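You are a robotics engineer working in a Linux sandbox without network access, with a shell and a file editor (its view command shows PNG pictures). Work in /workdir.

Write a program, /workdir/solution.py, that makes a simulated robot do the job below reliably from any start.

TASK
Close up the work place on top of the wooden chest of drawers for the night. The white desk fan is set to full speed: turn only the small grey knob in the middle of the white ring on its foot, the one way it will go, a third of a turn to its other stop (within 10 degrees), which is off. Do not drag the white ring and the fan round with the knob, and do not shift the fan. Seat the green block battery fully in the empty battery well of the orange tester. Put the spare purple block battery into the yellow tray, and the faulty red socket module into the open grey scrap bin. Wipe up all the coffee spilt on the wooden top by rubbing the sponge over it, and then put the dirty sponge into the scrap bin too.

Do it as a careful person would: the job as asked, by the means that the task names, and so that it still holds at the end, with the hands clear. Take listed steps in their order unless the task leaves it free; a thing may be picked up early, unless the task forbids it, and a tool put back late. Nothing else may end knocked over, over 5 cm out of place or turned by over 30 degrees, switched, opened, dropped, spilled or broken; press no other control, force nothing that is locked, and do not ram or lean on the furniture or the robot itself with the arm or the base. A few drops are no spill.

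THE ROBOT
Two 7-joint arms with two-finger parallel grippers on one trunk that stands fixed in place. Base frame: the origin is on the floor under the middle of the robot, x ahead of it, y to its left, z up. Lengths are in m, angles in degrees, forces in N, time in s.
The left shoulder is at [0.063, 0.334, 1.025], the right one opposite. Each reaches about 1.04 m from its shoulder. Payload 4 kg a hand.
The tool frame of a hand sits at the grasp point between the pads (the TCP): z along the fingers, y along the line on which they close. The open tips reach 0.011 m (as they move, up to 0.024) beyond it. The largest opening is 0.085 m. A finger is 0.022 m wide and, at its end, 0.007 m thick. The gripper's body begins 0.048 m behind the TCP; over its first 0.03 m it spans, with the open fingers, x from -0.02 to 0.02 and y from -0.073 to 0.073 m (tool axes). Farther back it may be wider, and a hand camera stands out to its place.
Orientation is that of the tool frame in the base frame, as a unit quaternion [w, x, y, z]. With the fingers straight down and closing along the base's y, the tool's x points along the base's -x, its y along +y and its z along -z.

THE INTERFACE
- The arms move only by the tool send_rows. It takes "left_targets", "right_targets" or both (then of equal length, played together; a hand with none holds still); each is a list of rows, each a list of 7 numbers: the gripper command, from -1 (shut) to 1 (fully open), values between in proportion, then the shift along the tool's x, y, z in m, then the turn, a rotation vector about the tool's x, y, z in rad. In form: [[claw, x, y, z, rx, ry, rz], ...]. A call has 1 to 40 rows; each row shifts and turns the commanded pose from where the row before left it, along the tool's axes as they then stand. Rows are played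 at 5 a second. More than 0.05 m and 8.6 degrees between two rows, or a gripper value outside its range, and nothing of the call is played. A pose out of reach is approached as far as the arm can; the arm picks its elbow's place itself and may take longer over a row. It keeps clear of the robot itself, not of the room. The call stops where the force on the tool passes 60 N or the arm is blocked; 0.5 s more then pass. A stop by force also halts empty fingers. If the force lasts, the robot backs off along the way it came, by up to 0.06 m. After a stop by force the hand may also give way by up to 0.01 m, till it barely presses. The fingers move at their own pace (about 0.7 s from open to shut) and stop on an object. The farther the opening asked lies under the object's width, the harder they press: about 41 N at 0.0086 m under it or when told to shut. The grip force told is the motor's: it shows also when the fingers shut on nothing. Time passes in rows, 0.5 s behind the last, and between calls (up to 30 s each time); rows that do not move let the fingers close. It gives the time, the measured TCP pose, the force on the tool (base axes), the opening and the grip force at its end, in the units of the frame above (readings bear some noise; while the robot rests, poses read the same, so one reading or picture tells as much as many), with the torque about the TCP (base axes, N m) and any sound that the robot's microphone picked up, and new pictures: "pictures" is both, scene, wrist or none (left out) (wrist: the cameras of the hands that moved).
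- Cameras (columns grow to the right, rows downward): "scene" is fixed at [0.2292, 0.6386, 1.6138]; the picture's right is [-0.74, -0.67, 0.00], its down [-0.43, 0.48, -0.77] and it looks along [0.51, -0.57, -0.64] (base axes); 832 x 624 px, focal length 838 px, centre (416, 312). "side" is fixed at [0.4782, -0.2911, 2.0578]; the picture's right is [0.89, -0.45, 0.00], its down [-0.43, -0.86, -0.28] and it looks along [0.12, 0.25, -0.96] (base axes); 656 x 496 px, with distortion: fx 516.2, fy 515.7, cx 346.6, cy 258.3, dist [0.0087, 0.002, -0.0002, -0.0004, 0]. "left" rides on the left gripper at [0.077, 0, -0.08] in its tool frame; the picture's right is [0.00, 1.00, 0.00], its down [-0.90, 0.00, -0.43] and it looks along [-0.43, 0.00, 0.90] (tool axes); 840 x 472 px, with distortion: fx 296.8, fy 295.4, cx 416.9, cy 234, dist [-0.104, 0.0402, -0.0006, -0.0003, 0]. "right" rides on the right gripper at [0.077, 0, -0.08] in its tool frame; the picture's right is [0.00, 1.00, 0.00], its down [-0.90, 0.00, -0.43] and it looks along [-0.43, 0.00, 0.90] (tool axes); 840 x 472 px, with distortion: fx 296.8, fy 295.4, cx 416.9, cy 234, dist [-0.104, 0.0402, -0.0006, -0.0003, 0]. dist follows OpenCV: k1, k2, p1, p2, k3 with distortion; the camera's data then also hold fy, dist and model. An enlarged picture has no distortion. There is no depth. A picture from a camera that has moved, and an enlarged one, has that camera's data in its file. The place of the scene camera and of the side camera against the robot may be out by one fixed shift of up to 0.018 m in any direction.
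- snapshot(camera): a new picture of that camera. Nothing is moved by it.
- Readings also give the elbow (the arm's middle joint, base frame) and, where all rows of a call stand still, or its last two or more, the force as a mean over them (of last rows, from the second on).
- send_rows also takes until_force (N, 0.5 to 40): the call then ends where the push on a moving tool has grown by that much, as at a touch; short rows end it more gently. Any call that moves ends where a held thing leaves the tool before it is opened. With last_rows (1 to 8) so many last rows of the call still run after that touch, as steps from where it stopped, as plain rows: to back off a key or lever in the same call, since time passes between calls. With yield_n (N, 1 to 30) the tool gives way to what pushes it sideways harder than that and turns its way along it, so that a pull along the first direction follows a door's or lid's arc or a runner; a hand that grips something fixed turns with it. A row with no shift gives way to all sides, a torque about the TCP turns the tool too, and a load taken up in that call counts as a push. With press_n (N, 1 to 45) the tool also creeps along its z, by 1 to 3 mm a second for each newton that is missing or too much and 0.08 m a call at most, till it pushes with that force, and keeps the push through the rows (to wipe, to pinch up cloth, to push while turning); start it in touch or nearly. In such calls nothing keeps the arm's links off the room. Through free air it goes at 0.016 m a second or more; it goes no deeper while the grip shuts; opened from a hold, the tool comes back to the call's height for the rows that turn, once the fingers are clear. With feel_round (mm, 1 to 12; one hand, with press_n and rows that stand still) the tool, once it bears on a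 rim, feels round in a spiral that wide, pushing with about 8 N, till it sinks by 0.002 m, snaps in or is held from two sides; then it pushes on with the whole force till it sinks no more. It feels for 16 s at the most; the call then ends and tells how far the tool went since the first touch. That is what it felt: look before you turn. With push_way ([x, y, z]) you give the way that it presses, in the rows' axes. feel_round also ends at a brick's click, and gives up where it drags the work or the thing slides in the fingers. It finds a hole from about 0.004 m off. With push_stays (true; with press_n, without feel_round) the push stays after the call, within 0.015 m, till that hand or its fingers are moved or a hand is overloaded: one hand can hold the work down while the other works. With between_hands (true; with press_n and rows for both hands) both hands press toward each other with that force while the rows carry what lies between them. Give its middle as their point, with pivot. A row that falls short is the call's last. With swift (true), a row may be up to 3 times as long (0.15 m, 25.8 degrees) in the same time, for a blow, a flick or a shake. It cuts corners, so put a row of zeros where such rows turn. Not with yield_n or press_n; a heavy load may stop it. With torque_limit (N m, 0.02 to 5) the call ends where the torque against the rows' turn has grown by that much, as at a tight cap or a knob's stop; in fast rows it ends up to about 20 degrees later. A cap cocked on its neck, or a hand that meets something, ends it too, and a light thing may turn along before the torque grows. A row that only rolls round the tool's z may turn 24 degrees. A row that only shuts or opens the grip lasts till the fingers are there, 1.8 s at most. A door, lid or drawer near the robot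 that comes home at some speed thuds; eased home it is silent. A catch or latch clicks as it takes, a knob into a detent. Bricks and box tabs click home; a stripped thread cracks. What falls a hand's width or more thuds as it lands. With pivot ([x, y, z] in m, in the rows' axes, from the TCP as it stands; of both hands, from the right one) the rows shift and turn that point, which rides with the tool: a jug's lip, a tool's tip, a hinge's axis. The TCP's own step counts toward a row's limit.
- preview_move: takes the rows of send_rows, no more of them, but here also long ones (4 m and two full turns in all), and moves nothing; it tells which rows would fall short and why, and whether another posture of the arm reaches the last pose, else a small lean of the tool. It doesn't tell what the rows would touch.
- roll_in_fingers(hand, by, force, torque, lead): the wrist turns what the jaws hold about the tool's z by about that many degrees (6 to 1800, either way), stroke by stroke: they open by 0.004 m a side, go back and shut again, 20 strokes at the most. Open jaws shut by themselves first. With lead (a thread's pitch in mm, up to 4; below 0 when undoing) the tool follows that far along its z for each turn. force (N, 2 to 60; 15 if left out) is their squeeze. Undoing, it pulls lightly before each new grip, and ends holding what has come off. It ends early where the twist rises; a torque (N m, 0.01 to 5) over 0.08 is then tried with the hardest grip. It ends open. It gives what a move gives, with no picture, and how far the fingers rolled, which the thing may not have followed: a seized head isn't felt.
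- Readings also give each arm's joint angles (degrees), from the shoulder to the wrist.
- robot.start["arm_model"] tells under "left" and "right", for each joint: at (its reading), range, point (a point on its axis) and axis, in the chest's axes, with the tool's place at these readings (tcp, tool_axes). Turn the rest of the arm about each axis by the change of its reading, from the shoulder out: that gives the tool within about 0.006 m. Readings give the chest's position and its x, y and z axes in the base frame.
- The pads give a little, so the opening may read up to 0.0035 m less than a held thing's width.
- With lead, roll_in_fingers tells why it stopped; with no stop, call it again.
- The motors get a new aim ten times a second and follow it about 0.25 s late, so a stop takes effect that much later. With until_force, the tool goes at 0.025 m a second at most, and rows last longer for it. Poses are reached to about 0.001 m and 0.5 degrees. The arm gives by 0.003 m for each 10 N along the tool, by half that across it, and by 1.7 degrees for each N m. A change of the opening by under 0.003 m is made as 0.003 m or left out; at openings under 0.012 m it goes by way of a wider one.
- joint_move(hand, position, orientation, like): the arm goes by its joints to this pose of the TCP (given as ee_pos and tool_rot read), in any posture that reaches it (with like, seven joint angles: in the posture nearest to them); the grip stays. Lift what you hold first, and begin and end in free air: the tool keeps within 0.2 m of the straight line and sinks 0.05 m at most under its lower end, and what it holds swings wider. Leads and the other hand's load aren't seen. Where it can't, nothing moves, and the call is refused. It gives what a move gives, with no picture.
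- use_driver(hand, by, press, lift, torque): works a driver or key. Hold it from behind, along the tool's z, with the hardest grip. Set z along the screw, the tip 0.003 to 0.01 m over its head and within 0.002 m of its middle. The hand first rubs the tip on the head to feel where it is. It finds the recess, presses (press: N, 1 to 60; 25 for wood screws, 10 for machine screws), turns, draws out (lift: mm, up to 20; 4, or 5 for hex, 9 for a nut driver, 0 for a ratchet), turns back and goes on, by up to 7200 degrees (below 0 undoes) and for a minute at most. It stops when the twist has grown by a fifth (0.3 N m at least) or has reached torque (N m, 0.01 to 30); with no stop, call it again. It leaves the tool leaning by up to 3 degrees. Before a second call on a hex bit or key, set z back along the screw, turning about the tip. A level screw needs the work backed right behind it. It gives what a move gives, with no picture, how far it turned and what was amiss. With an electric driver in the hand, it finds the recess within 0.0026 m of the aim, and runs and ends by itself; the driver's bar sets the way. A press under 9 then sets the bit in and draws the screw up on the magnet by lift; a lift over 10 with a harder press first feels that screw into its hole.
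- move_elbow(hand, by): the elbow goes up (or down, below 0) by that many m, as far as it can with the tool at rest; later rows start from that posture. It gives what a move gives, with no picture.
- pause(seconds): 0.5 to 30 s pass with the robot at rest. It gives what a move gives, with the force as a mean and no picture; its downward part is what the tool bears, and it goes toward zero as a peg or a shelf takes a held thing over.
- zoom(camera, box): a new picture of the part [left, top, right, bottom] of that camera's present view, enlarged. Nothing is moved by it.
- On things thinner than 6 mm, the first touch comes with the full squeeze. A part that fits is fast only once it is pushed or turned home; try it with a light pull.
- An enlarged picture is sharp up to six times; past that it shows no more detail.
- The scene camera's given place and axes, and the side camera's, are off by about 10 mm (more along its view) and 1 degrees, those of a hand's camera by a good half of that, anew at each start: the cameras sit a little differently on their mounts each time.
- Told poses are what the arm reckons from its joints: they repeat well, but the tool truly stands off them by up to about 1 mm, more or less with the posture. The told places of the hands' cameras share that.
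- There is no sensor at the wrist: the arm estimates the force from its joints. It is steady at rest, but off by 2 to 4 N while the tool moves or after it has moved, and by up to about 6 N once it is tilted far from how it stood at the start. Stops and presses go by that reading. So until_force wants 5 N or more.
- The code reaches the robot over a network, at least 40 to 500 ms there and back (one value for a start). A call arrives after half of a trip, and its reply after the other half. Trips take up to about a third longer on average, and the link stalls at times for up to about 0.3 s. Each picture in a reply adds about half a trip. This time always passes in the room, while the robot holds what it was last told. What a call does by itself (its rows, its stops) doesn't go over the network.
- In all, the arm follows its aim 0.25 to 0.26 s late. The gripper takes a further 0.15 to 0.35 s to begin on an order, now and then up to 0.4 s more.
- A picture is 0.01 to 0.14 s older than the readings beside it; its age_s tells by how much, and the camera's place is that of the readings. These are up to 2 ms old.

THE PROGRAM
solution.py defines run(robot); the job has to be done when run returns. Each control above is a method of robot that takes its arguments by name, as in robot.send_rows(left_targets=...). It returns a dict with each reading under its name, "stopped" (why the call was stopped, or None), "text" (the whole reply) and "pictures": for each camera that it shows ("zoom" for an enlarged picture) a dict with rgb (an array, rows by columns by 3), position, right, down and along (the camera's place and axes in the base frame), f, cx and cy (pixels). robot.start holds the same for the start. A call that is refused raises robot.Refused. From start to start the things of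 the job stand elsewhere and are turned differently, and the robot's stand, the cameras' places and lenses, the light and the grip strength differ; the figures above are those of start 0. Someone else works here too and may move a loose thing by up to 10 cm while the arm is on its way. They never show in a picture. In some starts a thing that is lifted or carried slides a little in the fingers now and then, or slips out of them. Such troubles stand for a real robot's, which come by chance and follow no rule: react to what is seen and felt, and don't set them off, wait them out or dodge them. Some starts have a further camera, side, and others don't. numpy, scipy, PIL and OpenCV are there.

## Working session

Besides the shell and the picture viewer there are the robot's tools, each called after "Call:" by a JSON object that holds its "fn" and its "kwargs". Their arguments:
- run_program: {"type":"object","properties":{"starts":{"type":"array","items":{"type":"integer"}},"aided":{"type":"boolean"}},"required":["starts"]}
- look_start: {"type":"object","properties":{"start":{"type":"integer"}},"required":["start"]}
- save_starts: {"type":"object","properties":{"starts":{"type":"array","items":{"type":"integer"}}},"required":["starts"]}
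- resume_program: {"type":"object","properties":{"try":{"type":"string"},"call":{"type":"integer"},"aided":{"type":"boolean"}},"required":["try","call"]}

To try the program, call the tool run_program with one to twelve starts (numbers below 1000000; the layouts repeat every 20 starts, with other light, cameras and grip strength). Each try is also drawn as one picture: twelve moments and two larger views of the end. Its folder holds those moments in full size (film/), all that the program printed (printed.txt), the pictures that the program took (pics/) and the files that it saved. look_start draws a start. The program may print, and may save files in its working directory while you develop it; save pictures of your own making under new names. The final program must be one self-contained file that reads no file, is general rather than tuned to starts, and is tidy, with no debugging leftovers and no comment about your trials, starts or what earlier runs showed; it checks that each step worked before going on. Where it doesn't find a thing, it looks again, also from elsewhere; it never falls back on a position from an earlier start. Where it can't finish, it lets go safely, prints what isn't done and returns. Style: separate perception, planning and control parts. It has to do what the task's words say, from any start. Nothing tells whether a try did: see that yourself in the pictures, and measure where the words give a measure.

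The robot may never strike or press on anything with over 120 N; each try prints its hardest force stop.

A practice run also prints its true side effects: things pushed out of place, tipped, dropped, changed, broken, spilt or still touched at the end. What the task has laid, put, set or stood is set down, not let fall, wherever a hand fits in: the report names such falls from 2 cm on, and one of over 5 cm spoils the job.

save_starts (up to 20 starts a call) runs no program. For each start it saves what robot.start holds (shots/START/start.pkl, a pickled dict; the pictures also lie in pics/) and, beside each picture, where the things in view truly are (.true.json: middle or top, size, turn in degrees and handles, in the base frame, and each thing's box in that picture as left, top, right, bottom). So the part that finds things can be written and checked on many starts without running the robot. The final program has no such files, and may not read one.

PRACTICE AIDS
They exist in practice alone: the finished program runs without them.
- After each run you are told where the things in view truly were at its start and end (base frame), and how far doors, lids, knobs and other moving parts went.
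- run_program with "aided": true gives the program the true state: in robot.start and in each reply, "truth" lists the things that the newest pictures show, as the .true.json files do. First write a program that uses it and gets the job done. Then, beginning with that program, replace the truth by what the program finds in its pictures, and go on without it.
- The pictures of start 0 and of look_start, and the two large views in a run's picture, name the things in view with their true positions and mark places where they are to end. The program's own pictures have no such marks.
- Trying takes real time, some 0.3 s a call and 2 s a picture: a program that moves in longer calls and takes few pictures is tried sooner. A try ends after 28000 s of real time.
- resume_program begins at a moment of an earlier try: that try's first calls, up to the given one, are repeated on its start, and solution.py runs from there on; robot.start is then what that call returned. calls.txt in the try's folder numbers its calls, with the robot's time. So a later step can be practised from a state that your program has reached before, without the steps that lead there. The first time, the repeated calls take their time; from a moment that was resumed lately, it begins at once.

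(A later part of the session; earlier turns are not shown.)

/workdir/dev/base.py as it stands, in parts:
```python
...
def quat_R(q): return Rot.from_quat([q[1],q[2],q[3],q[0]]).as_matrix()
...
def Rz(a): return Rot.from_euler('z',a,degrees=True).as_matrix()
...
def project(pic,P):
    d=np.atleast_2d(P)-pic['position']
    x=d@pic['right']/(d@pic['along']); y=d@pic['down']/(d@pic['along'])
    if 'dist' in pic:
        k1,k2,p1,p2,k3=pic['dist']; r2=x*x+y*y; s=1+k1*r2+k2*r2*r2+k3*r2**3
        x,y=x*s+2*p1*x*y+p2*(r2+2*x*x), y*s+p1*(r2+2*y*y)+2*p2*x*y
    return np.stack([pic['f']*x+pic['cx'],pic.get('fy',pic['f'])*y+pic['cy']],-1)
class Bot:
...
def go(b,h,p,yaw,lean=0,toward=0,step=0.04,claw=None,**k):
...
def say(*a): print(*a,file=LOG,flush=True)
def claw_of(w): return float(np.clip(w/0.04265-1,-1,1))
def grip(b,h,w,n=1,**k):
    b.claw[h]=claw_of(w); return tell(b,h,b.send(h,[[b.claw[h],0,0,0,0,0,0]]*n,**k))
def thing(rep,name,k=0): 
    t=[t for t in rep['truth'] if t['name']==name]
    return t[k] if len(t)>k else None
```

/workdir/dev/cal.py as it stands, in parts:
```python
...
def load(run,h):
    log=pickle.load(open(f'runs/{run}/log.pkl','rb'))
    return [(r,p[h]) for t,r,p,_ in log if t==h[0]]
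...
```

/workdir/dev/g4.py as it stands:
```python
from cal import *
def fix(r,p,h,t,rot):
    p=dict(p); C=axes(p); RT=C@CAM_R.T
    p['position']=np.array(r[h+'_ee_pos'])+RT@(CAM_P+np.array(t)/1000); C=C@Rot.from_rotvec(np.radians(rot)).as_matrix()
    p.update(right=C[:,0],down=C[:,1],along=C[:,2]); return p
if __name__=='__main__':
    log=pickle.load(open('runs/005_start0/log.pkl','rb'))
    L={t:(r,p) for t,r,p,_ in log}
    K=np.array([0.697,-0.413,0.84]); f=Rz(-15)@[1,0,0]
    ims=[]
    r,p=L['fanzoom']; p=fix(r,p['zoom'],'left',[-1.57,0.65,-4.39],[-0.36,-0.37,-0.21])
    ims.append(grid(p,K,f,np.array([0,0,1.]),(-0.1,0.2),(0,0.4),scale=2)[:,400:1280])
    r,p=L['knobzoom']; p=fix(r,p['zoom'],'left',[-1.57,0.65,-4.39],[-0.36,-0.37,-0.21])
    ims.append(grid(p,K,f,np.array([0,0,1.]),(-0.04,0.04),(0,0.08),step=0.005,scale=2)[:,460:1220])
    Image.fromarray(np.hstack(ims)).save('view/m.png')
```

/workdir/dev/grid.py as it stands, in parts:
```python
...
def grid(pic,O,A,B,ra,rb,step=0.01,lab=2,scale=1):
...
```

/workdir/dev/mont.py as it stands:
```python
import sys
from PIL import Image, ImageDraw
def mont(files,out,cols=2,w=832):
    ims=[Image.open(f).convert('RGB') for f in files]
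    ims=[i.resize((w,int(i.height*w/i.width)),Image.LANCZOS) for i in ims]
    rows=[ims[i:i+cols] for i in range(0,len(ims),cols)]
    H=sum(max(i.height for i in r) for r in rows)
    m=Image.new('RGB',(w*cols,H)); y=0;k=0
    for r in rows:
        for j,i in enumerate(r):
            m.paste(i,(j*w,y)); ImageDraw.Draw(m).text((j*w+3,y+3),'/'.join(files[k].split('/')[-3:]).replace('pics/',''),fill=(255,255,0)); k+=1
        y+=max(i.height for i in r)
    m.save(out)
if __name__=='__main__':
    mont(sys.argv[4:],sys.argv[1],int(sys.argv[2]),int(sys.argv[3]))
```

```bash
cd /workdir; R=$(ls -d runs/* | tail -1); echo $R; cat $R/log.txt; ls $R/pics/*.png | xargs -n1 basename | tr '\n' ' '
```

```text
runs/007_start0
r 59.3 [ 0.6794 -0.1142  0.9386] [ 18  54  -3  39   2  86 -20] (array([-1.1,  0.8, -0.3]), 0.34) [-1.5, 1.2, -2.7] [-0.02, -0.35, -0.09] 0.026 31.7  
r 60.6 [ 0.6805 -0.1153  0.9128] [ 18  55  -3  43   2  82 -20] (array([ 0. , -0.3, -0.1]), 0.26) [-0.7, 0.3, -0.3] [0.06, -0.06, -0.02] 0.026 32.2  
{'name': 'block battery', 'centre': [0.681, -0.115, 0.887], 'size': [0.048, 0.026, 0.017], 'yaw': 180.0, 'tilt': 0, 'foot_top_z': [0.879, 0.896]}
r 62.4 [ 0.6803 -0.1149  0.9002] [ 18  56  -3  44   2  80 -20] (array([-0.2,  0.1,  0.3]), 0.36) [-0.6, 0.2, -0.3] [0.1, -0.1, -0.07] 0.026 32.2  
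{'name': 'block battery', 'centre': [0.68, -0.115, 0.875], 'size': [0.048, 0.026, 0.017], 'yaw': -180.0, 'tilt': 0, 'foot_top_z': [0.866, 0.883]}
r 63.6 [ 0.6807 -0.1151  0.9007] [ 18  56  -3  44   2  80 -20]  [-0.4, 0.9, 0.1] [-0.02, -0.08, -0.14] 0.0307 0.0  
{'name': 'block battery', 'centre': [0.681, -0.115, 0.868], 'size': [0.048, 0.026, 0.017], 'yaw': -179.0, 'tilt': 0, 'foot_top_z': [0.86, 0.877]}
r 64.8 [ 0.6808 -0.1151  0.9287] [ 18  55  -3  41   2  84 -20] (array([ 0.3, -0.1, -0.2]), 0.34) [1.1, 0.5, -2.9] [-0.04, 0.12, -0.11] 0.0307 0.2  
{'name': 'block battery', 'centre': [0.681, -0.115, 0.868], 'size': [0.048, 0.026, 0.017], 'yaw': -179.0, 'tilt': 0, 'foot_top_z': [0.86, 0.877]}
r 66.2 [ 0.6808 -0.1151  0.9285] [ 18  55  -3  41   2  84 -20]  [1.1, 0.5, -2.8] [-0.05, 0.1, -0.1] 0.0 33.4  
r 67.4 [ 0.6805 -0.1151  0.9074] [ 18  56  -2  43   2  82 -20] (array([ 0. , -0.1,  0.5]), 0.4) [-0.9, 0.5, -0.2] [-0.18, -0.24, -0.15] 0.0 33.2  
r 70.0 [ 0.6802 -0.1151  0.9008] [ 18  56  -3  44   2  80 -20] (array([-0.3, -0.1,  9.9]), 0.36) [-1.3, -1.3, 0.2] [-0.03, -0.16, -0.1] 0.0 32.6 stopped in row 9 (right hand): the force on the tool changed by as much as was asked; the commanded pose now lies on the row's line, as far along as the tool got 
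{'name': 'block battery', 'centre': [0.681, -0.115, 0.868], 'size': [0.048, 0.026, 0.017], 'yaw': -179.0, 'tilt': 0, 'foot_top_z': [0.86, 0.877]}
r 71.2 [ 0.6799 -0.1147  0.9586] [ 18  54  -2  37   2  89 -20] (array([-0.6,  0.3, -0.3]), 0.36) [1.0, -0.4, -1.2] [0.04, 0.0, -0.24] 0.0853 0.1  
{'name': 'block battery', 'centre': [0.681, -0.115, 0.868], 'size': [0.048, 0.026, 0.017], 'yaw': -179.0, 'tilt': 0, 'foot_top_z': [0.86, 0.877]}
r 74.2 [ 0.4004 -0.3602  1.1517] [-4  4  1 83  0 93  6] (array([ 0.4, -0.2,  1.7]), 0.11) [-0.9, 2.3, -0.2] [-0.46, -0.15, -0.16] 0.0853 0.1  
l 77.0 [0.5964 0.0554 0.9665] [ 36  45  22  56 -15  82  12] (array([ 0.4,  0.4, -0.5]), 0.36) [0.9, -0.2, -0.1] [-0.11, 0.23, -0.03] 0.0452 0.1  
l 78.6 [0.596  0.0549 0.8669] [ 37  49  21  66 -17  68  15] (array([ 0. , -0.1, -0.1]), 0.36) [1.5, -1.0, 0.5] [0.04, 0.14, 0.09] 0.0452 0.1  
l 80.0 [0.5959 0.0549 0.867 ] [ 37  49  21  66 -17  68  15]  [1.5, -1.2, 0.6] [0.08, 0.21, 0.1] 0.022 34.7  
l 81.6 [0.5955 0.055  1.0372] [ 35  43  21  45 -14  93  11] (array([-0.5,  0. ,  0.2]), 0.27) [1.6, -1.4, -0.8] [0.28, 0.18, 0.09] 0.022 35.0  
l 83.8 [0.8504 0.1999 1.0009] [ 18  49  24  52 -26  48   4] (array([ 0.4, -0.1,  0.9]), 0.34) [1.2, 0.5, -1.7] [-0.33, -0.16, 0.09] 0.022 34.1  
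l 85.2 [0.8596 0.1902 0.9504] [ 29  56  37  50 -22  46 -22] (array([-0.4,  0.2,  0.4]), 0.6) [1.7, -1.3, 0.6] [0.01, 0.24, 0.17] 0.022 34.5  
{'name': 'socket module', 'centre': [0.87, 0.192, 0.936], 'size': [0.045, 0.022, 0.019], 'yaw': 19.0, 'tilt': 36, 'foot_top_z': [0.915, 0.958]}
l 87.1 [0.8598 0.1894 0.9499] [ 29  57  38  50 -22  47 -23]  [1.6, -1.0, 0.5] [0.06, 0.28, 0.02] 0.04 0.1  
{'name': 'socket module', 'centre': [0.899, 0.189, 0.855], 'size': [0.045, 0.022, 0.019], 'yaw': 73.0, 'tilt': 90, 'foot_top_z': [0.844, 0.866]}
l 88.8 [0.7997 0.2009 1.0299] [ 22  40  26  64 -26  45   6] (array([-0.3,  0.9, -0.1]), 0.31) [2.0, 0.0, -0.7] [-0.03, 0.17, 0.05] 0.04 0.1  
l 90.8 [0.6708 0.3136 0.971 ] [ 13  47  30  53 -21  85  -6] (array([-0.2, -0.4,  0. ]), 0.32) [1.3, -1.1, -0.7] [0.11, 0.28, -0.05] 0.0853 0.1  
l 92.6 [0.67   0.3141 0.8711] [ 14  51  29  63 -24  71  -2] (array([-1. ,  0.1,  0.1]), 0.41) [0.4, 0.0, 0.7] [0.11, 0.04, -0.02] 0.0853 0.1  
l 94.2 [0.6705 0.3141 0.8737] [ 14  51  29  63 -24  71  -2]  [0.5, 0.6, 3.9] [-0.11, 0.18, -0.09] 0.0467 6.1  
{'name': 'sponge', 'centre': [0.671, 0.314, 0.856], 'corners': [[0.637, 0.273, 0.843], [0.722, 0.296, 0.843], [0.706, 0.355, 0.843], [0.621, 0.332, 0.843]], 'top_z': 0.872}
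l 95.5 [0.6709 0.3144 0.9182] [ 14  49  30  59 -22  78  -4] (array([-0.1,  0.4, -2.8]), 0.3) [0.9, 0.1, -0.2] [0.02, 0.06, -0.02] 0.0467 5.1  
{'name': 'sponge', 'centre': [0.672, 0.315, 0.897], 'corners': [[0.638, 0.273, 0.884], [0.722, 0.296, 0.884], [0.706, 0.356, 0.884], [0.622, 0.333, 0.884]], 'top_z': 0.915}
039_right.png 040_right.png 042_right.png 043_zoom.png 045_right.png 046_right.png 048_zoom.png 053_right.png 055_left.png 060_left.png 062_left.png 062_scene.png 063_left.png 065_left.png 068_left.png 068_scene.png 069_left.png 069_scene.png 
```

```bash
cd /workdir; P=runs/007_start0/pics; python3 dev/mont.py view/m.png 3 560 $P/043_zoom.png $P/048_zoom.png $P/055_left.png $P/060_left.png $P/063_left.png $P/065_left.png $P/068_left.png $P/069_left.png $P/069_scene.png; tail -2 runs/007_start0/calls.txt
cat > dev/e6.py <<'E'
def run(robot):
    b=Bot(robot); S=robot.start; h='left'
    b.claw[h]=claw_of(0.045)
    r=grip(b,h,0.038)
    r=go(b,h,[0.66,0.27,0.90],180,pictures='wrist')
    for z in (0.880,0.875,0.872,0.869,0.866):
        r=go(b,h,[0.66,0.27,z],180,step=0.004); say(thing(r,'sponge')['centre'],thing(r,'sponge')['top_z'])
    r=go(b,h,[0.66,0.12,0.866],180,step=0.015); say(thing(r,'sponge'))
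    r=go(b,h,[0.66,0.27,0.866],180,step=0.015); say(thing(r,'sponge'))
    r=go(b,h,[0.66,0.27,0.95],180,pictures='both'); say(thing(r,'sponge'))
    r=go(b,h,[0.69,0.27,0.88],180)
    r=go(b,h,[0.69,0.27,0.866],180,step=0.004)
    r=go(b,h,[0.69,0.09,0.866],180,step=0.015); say(thing(r,'sponge'))
    r=go(b,h,[0.69,0.27,0.866],180,step=0.015); say(thing(r,'sponge'))
    r=go(b,h,[0.66,0.27,0.95],180,pictures='both'); say(thing(r,'sponge'))
    say(r['text'])
E
cat dev/base.py dev/e6.py > solution.py
```

```text
53 94.2 s send_rows
54 95.5 s send_rows
```

View /workdir/view/m.png

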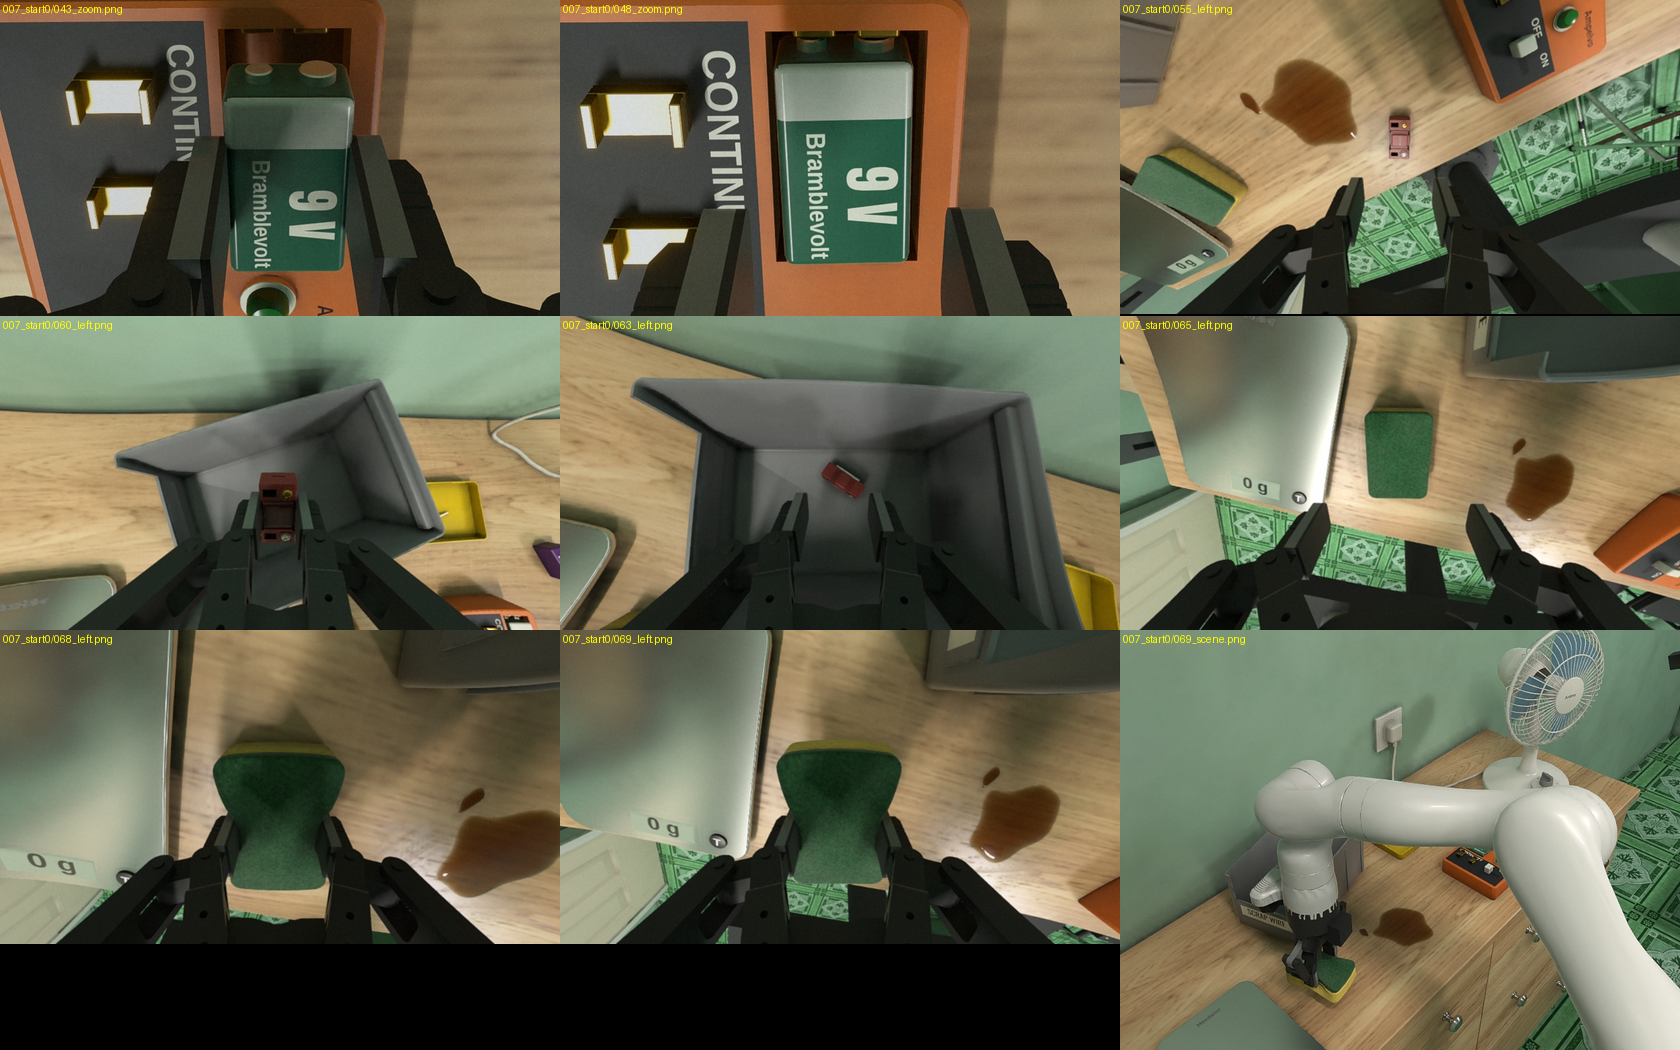

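Call:
{"fn": "resume_program", "kwargs": {"try": "007_start0", "call": 54, "aided": true}}

```text
start 0: the program ran to its end; ended at 121 s after 15 calls; force stops 0; side effects: screw tray was pushed out of place; scrap bin was pushed out of place; sponge is still touched; red module was dropped, not set down; socket module was let fall 7 cm into its place; picture: runs/008_start0/film.png
truly, at the start (base frame, m): desk fan speed dial middle [0.697, -0.413, 0.887], turned to 120.0 degrees (shut 0.0, open 120.0); block battery middle [0.578, -0.325, 0.848], turned 152.0 degrees; battery well top [0.681, -0.115, 0.86], turned 180.0 degrees; block battery middle [0.761, -0.237, 0.848], turned 14.0 degrees; parts tray middle [0.84, -0.07, 0.848], turned -90.0 degrees; socket module middle [0.596, 0.055, 0.849], turned -31.0 degrees; scrap bin middle [0.868, 0.187, 0.902], turned -162.0 degrees; sponge middle [0.671, 0.314, 0.856]; tester switch middle [0.624, -0.074, 0.881], slid to 0.0 (shut 0.0, open 0.016)
truly, at the end (base frame, m): desk fan speed dial middle [0.697, -0.412, 0.887], turned to 0.0 degrees (shut 0.0, open 120.0); block battery middle [0.681, -0.115, 0.868], turned -179.0 degrees; battery well top [0.681, -0.115, 0.86], turned 180.0 degrees; block battery middle [0.761, -0.237, 0.848], turned 14.0 degrees; parts tray middle [0.83, -0.139, 0.848], turned -114.0 degrees; socket module middle [0.894, 0.066, 0.855], turned 84.0 degrees; scrap bin middle [0.864, 0.058, 0.902], turned -151.0 degrees; sponge middle [0.66, 0.279, 0.915]; kitchen scale tare button middle [0.584, 0.415, 0.859], slid to -0.0 (shut 0.0, open 0.002); kitchen scale middle [0.67, 0.47, 0.849], turned -90.0 degrees; top left drawer unit drawer middle [0.698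, 0.294, 0.675], slid to 0.0 (shut 0.0, open 0.353); desk fan vanes middle [0.724, -0.42, 1.105], turned to 199378.6 degrees (shut 0.0, open 180.0); tester switch middle [0.624, -0.074, 0.881], slid to 0.0 (shut 0.0, open 0.016); continuity tester middle [0.65, -0.09, 0.861], turned 180.0 degrees; desk fan middle [0.764, -0.431, 1.039], turned -106.0 degrees
truly, parts that move: desk fan speed dial turns from 0 (shut) to 120 (open) degrees: 120 at the start, 0 to 120 on the way, 0 at the end; tester switch slides from 0 (shut) to 16 (open) mm: 0 at the start, 0 to 0 on the way, 0 at the end; desk fan vanes turns from 0 (shut) to 180 (open) degrees: 199379 at the start, 199379 to 199379 on the way, 199379 at the end; top right drawer unit drawer slides from 0 (shut) to 353 (open) mm: 0 at the start, 0 to 0 on the way, 0 at the end; kitchen scale tare button slides from 0 (shut) to 2 (open) mm: -0 at the start, -0 to -0 on the way, -0 at the end; top left drawer unit drawer slides from 0 (shut) to 353 (open) mm: 0 at the start, 0 to 0 on the way, 0 at the end; middle left drawer unit drawer slides from 0 (shut) to 353 (open) mm: 0 at the start, 0 to 0 on the way, 0 at the end
```

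```bash
cd /workdir; R=$(ls -d runs/* | tail -1); echo $R; head -24 $R/log.txt | cut -c1-260; python3 dev/mont.py view/m.png 2 700 $(ls $R/pics/*_left.png | tail -2) $(ls $R/pics/*_scene.png | tail -2)
```

```text
runs/008_start0
l 97.7 [0.6709 0.3142 0.918 ] [ 14  49  30  59 -22  78  -4]  [0.9, 0.0, 0.1] [0.02, 0.05, 0.03] 0.04 7.4  
l 98.7 [0.6599 0.2696 0.9001] [ 18  48  26  63 -20  73   6] (array([-0.1, -0.4,  0.1]), 0.43) [0.7, 0.1, 1.6] [-0.1, 0.22, 0.05] 0.0395 6.7  
l 100.5 [0.6607 0.2696 0.8806] [ 17  49  25  65 -20  70   7] (array([ 0.7, -0.4,  0.6]), 0.34) [1.5, -0.5, 1.0] [-0.07, 0.12, 0.19] 0.04 7.0  
[0.662, 0.27, 0.858] 0.876
l 101.5 [0.66   0.2703 0.8764] [ 17  49  25  66 -20  69   7] (array([0. , 0.3, 1.4]), 0.56) [1.8, -2.1, 4.0] [0.16, 0.39, 0.23] 0.04 7.7  
[0.662, 0.27, 0.857] 0.873
l 102.5 [0.6603 0.27   0.8739] [ 17  50  25  65 -20  70   7] (array([0.3, 0. , 1.9]), 0.43) [1.9, -2.6, 5.8] [0.44, 0.35, 0.18] 0.0405 8.9  
[0.662, 0.27, 0.856] 0.872
l 103.5 [0.6604 0.27   0.8712] [ 17  50  25  66 -20  69   7] (array([0.4, 0. , 2.2]), 0.26) [0.8, -1.9, 10.4] [0.24, 0.3, 0.07] 0.0405 9.9  
[0.662, 0.27, 0.856] 0.872
l 104.5 [0.6607 0.2701 0.8685] [ 17  50  25  66 -20  68   7] (array([0.7, 0.1, 2.5]), 0.36) [0.6, 0.2, 13.1] [0.15, 0.16, 0.14] 0.0408 11.0  
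[0.662, 0.27, 0.855] 0.872
l 107.3 [0.662  0.1286 0.8668] [ 29  54  26  56 -21  74  -8] (array([2. , 8.6, 0.8]), 1.18) [1.1, 8.0, 15.0] [0.46, 0.24, 0.24] 0.0408 11.7  
{'name': 'sponge', 'centre': [0.663, 0.132, 0.855], 'corners': [[0.621, 0.1, 0.867], [0.706, 0.1, 0.868], [0.707, 0.163, 0.845], [0.619, 0.162, 0.845]], 'top_z': 0.874}
l 109.9 [0.6596 0.2514 0.8653] [ 18  50  24  65 -22  69   8] (array([ -0.4, -18.6,  -0.7]), 2.09) [1.5, -10.6, 15.2] [-0.35, 0.22, 0.1] 0.0413 12.1  
{'name': 'sponge', 'centre': [0.661, 0.248, 0.855], 'corners': [[0.616, 0.217, 0.844], [0.704, 0.216, 0.846], [0.704, 0.279, 0.868], [0.618, 0.28, 0.866]], 'top_z': 0.874}
l 111.2 [0.6589 0.2787 0.9392] [ 17  46  26  59 -18  79   5] (array([ -1.1,   8.7, -10.8]), 1.42) [1.0, -1.1, 0.5] [0.09, 0.19, 0.12] 0.04 6.8  
{'name': 'sponge', 'centre': [0.66, 0.279, 0.918], 'corners': [[0.618, 0.247, 0.904], [0.703, 0.248, 0.905], [0.703, 0.311, 0.907], [0.618, 0.311, 0.906]], 'top_z': 0.936}
l 112.3 [0.6904 0.2701 0.8799] [ 16  54  26  55 -22  75   7] (array([ 0.4,  0.1, -0.1]), 0.47) [1.1, -1.0, -0.1] [0.2, 0.15, 0.16] 0.04 7.3  
l 113.7 [0.6922 0.2692 0.8755] [ 16  53  26  58 -22  72   7] (array([ 2.2, -0.8,  9.5]), 1.72) [-0.2, -0.7, 12.3] [0.1, -0.53, 0.15] 0.04 8.2  
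l 116.7 [0.6939 0.0955 0.8733] [ 28  59  25  44 -22  78 -12] (array([3.9, 5.5, 7.3]), 2.21) [1.0, 6.4, 17.9] [-0.56, -0.73, 0.22] 0.04 8.3  
{'name': 'sponge', 'centre': [0.696, 0.096, 0.856], 'corners': [[0.653, 0.066, 0.868], [0.74, 0.066, 0.869], [0.739, 0.128, 0.844], [0.653, 0.128, 0.844]], 'top_z': 0.873}
l 119.7 [0.6883 0.2536 0.8657] [ 15  56  24  52 -21  78   6] (array([ -1.7, -16.4,  -0.3]), 3.04) [1.2, -12.6, 17.6] [0.07, 0.24, -0.16] 0.0413 13.2  
{'name': 'sponge', 'centre': [0.689, 0.25, 0.855], 'corners': [[0.732, 0.217, 0.846], [0.734, 0.28, 0.868], [0.648, 0.283, 0.867], [0.644, 0.221, 0.844]], 'top_z': 0.874}
```

View /workdir/view/m.png

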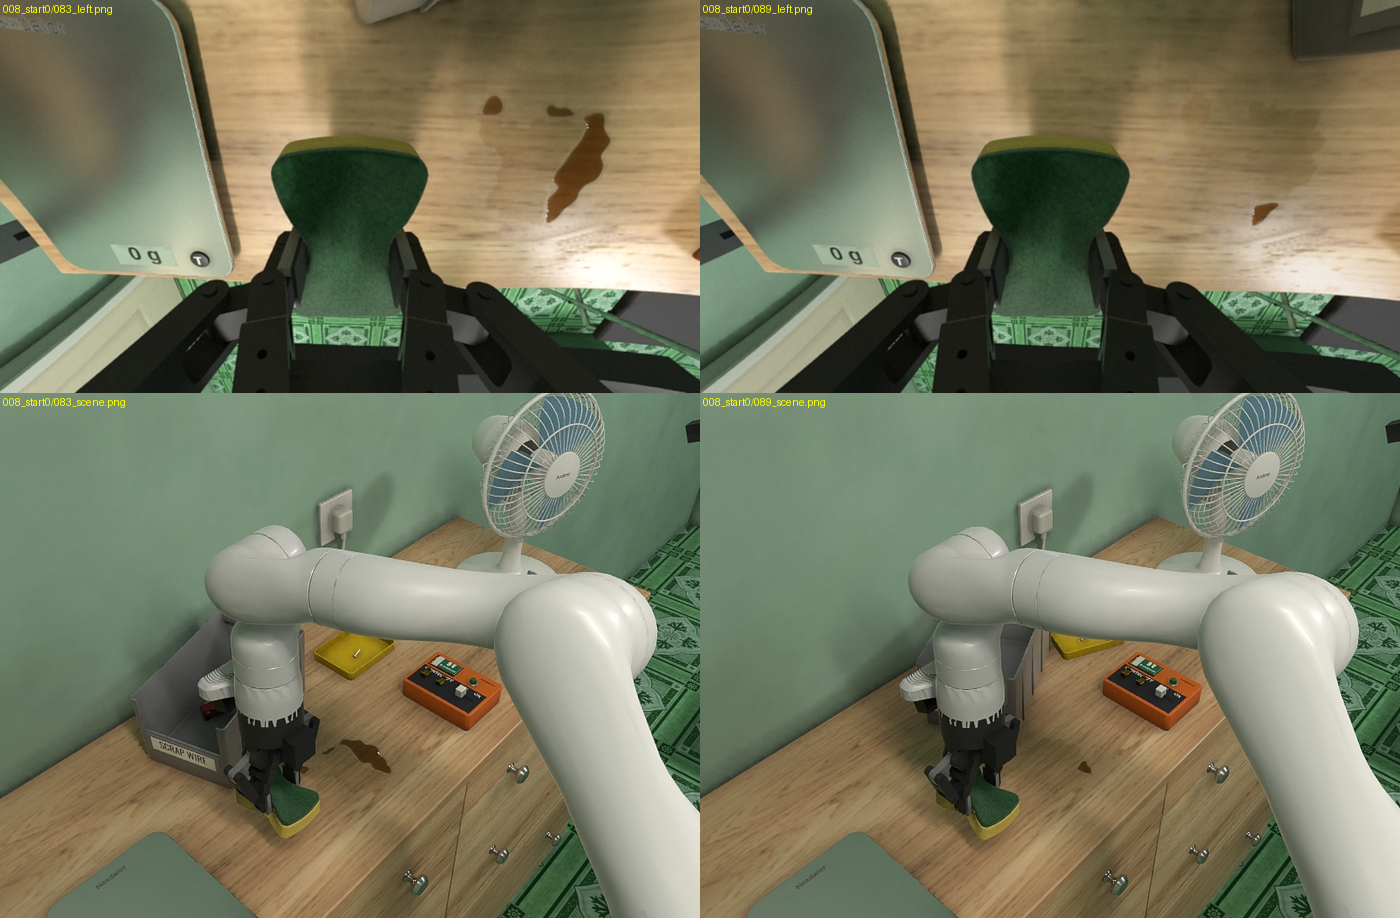

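```bash
cd /workdir; cat > dev/g6.py <<'E'
from g4 import *
log=pickle.load(open('runs/003_start0/log.pkl','rb'))
L={t:(r,p) for t,r,p in log}
ims=[]
for t in ('xtip','xtip0','xtip-0.35'):
    r,p=L[t]; O=np.array(r['left_ee_pos']); R=quat_R(r['left_tool_rot'])
    p=fix(r,p['zoom'],'right',[-1.11,-2,1.04],[-0.03,0.31,0.2]); p['rgb']=np.clip(p['rgb'].astype(int)*2.5,0,255).astype(np.uint8)
    im=grid(p,O,R[:,1],R[:,2],(-0.08,0.08),(-0.14,0.03),scale=1.5)
    ims.append(im[:,350:910])
top=np.hstack(ims)
log=pickle.load(open('runs/005_start0/log.pkl','rb'))
V=[fix(r,p['left'],'left',[-1.57,0.65,-4.39],[-0.36,-0.37,-0.21]) for t,r,p,_ in log if t=='l']
def draw(p,segs,S=2,col=(255,0,0)):
    im=cv2.resize((255*(p['rgb']/255.)**0.7).astype(np.uint8),None,fx=S,fy=S,interpolation=cv2.INTER_CUBIC)
    for a,b in segs:
        q=project(p,np.linspace(a,b,12)); cv2.polylines(im,[np.round((q+0.5)*S-0.5).astype(np.int32)],False,col,1)
    return im
Rb=Rz(-162); c=np.array([0.868,0.187,0.84])
def B(x,y,z): return c+Rb@[x,y,z]
segs=[]
for z in (0,0.125):
    q=[B(-.075,-.1175,z),B(.075,-.1175,z),B(.075,.1175,z),B(-.075,.1175,z)]
    segs+=[(q[i],q[(i+1)%4]) for i in range(4)]
out=[]
for k in (0,3):
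    im=draw(V[k],segs); u=project(V[k],B(0,0,0.06))[0]*2; u0=int(np.clip(u[0]-420,0,840)); v0=int(np.clip(u[1]-300,0,944-600))
    out.append(im[v0:v0+600,u0:u0+840]); print(k,u0,v0)
Image.fromarray(np.vstack([top,np.hstack(out)])).save('view/m.png')
E
python3 dev/g6.py
```

```text
0 41 344
3 326 0
```

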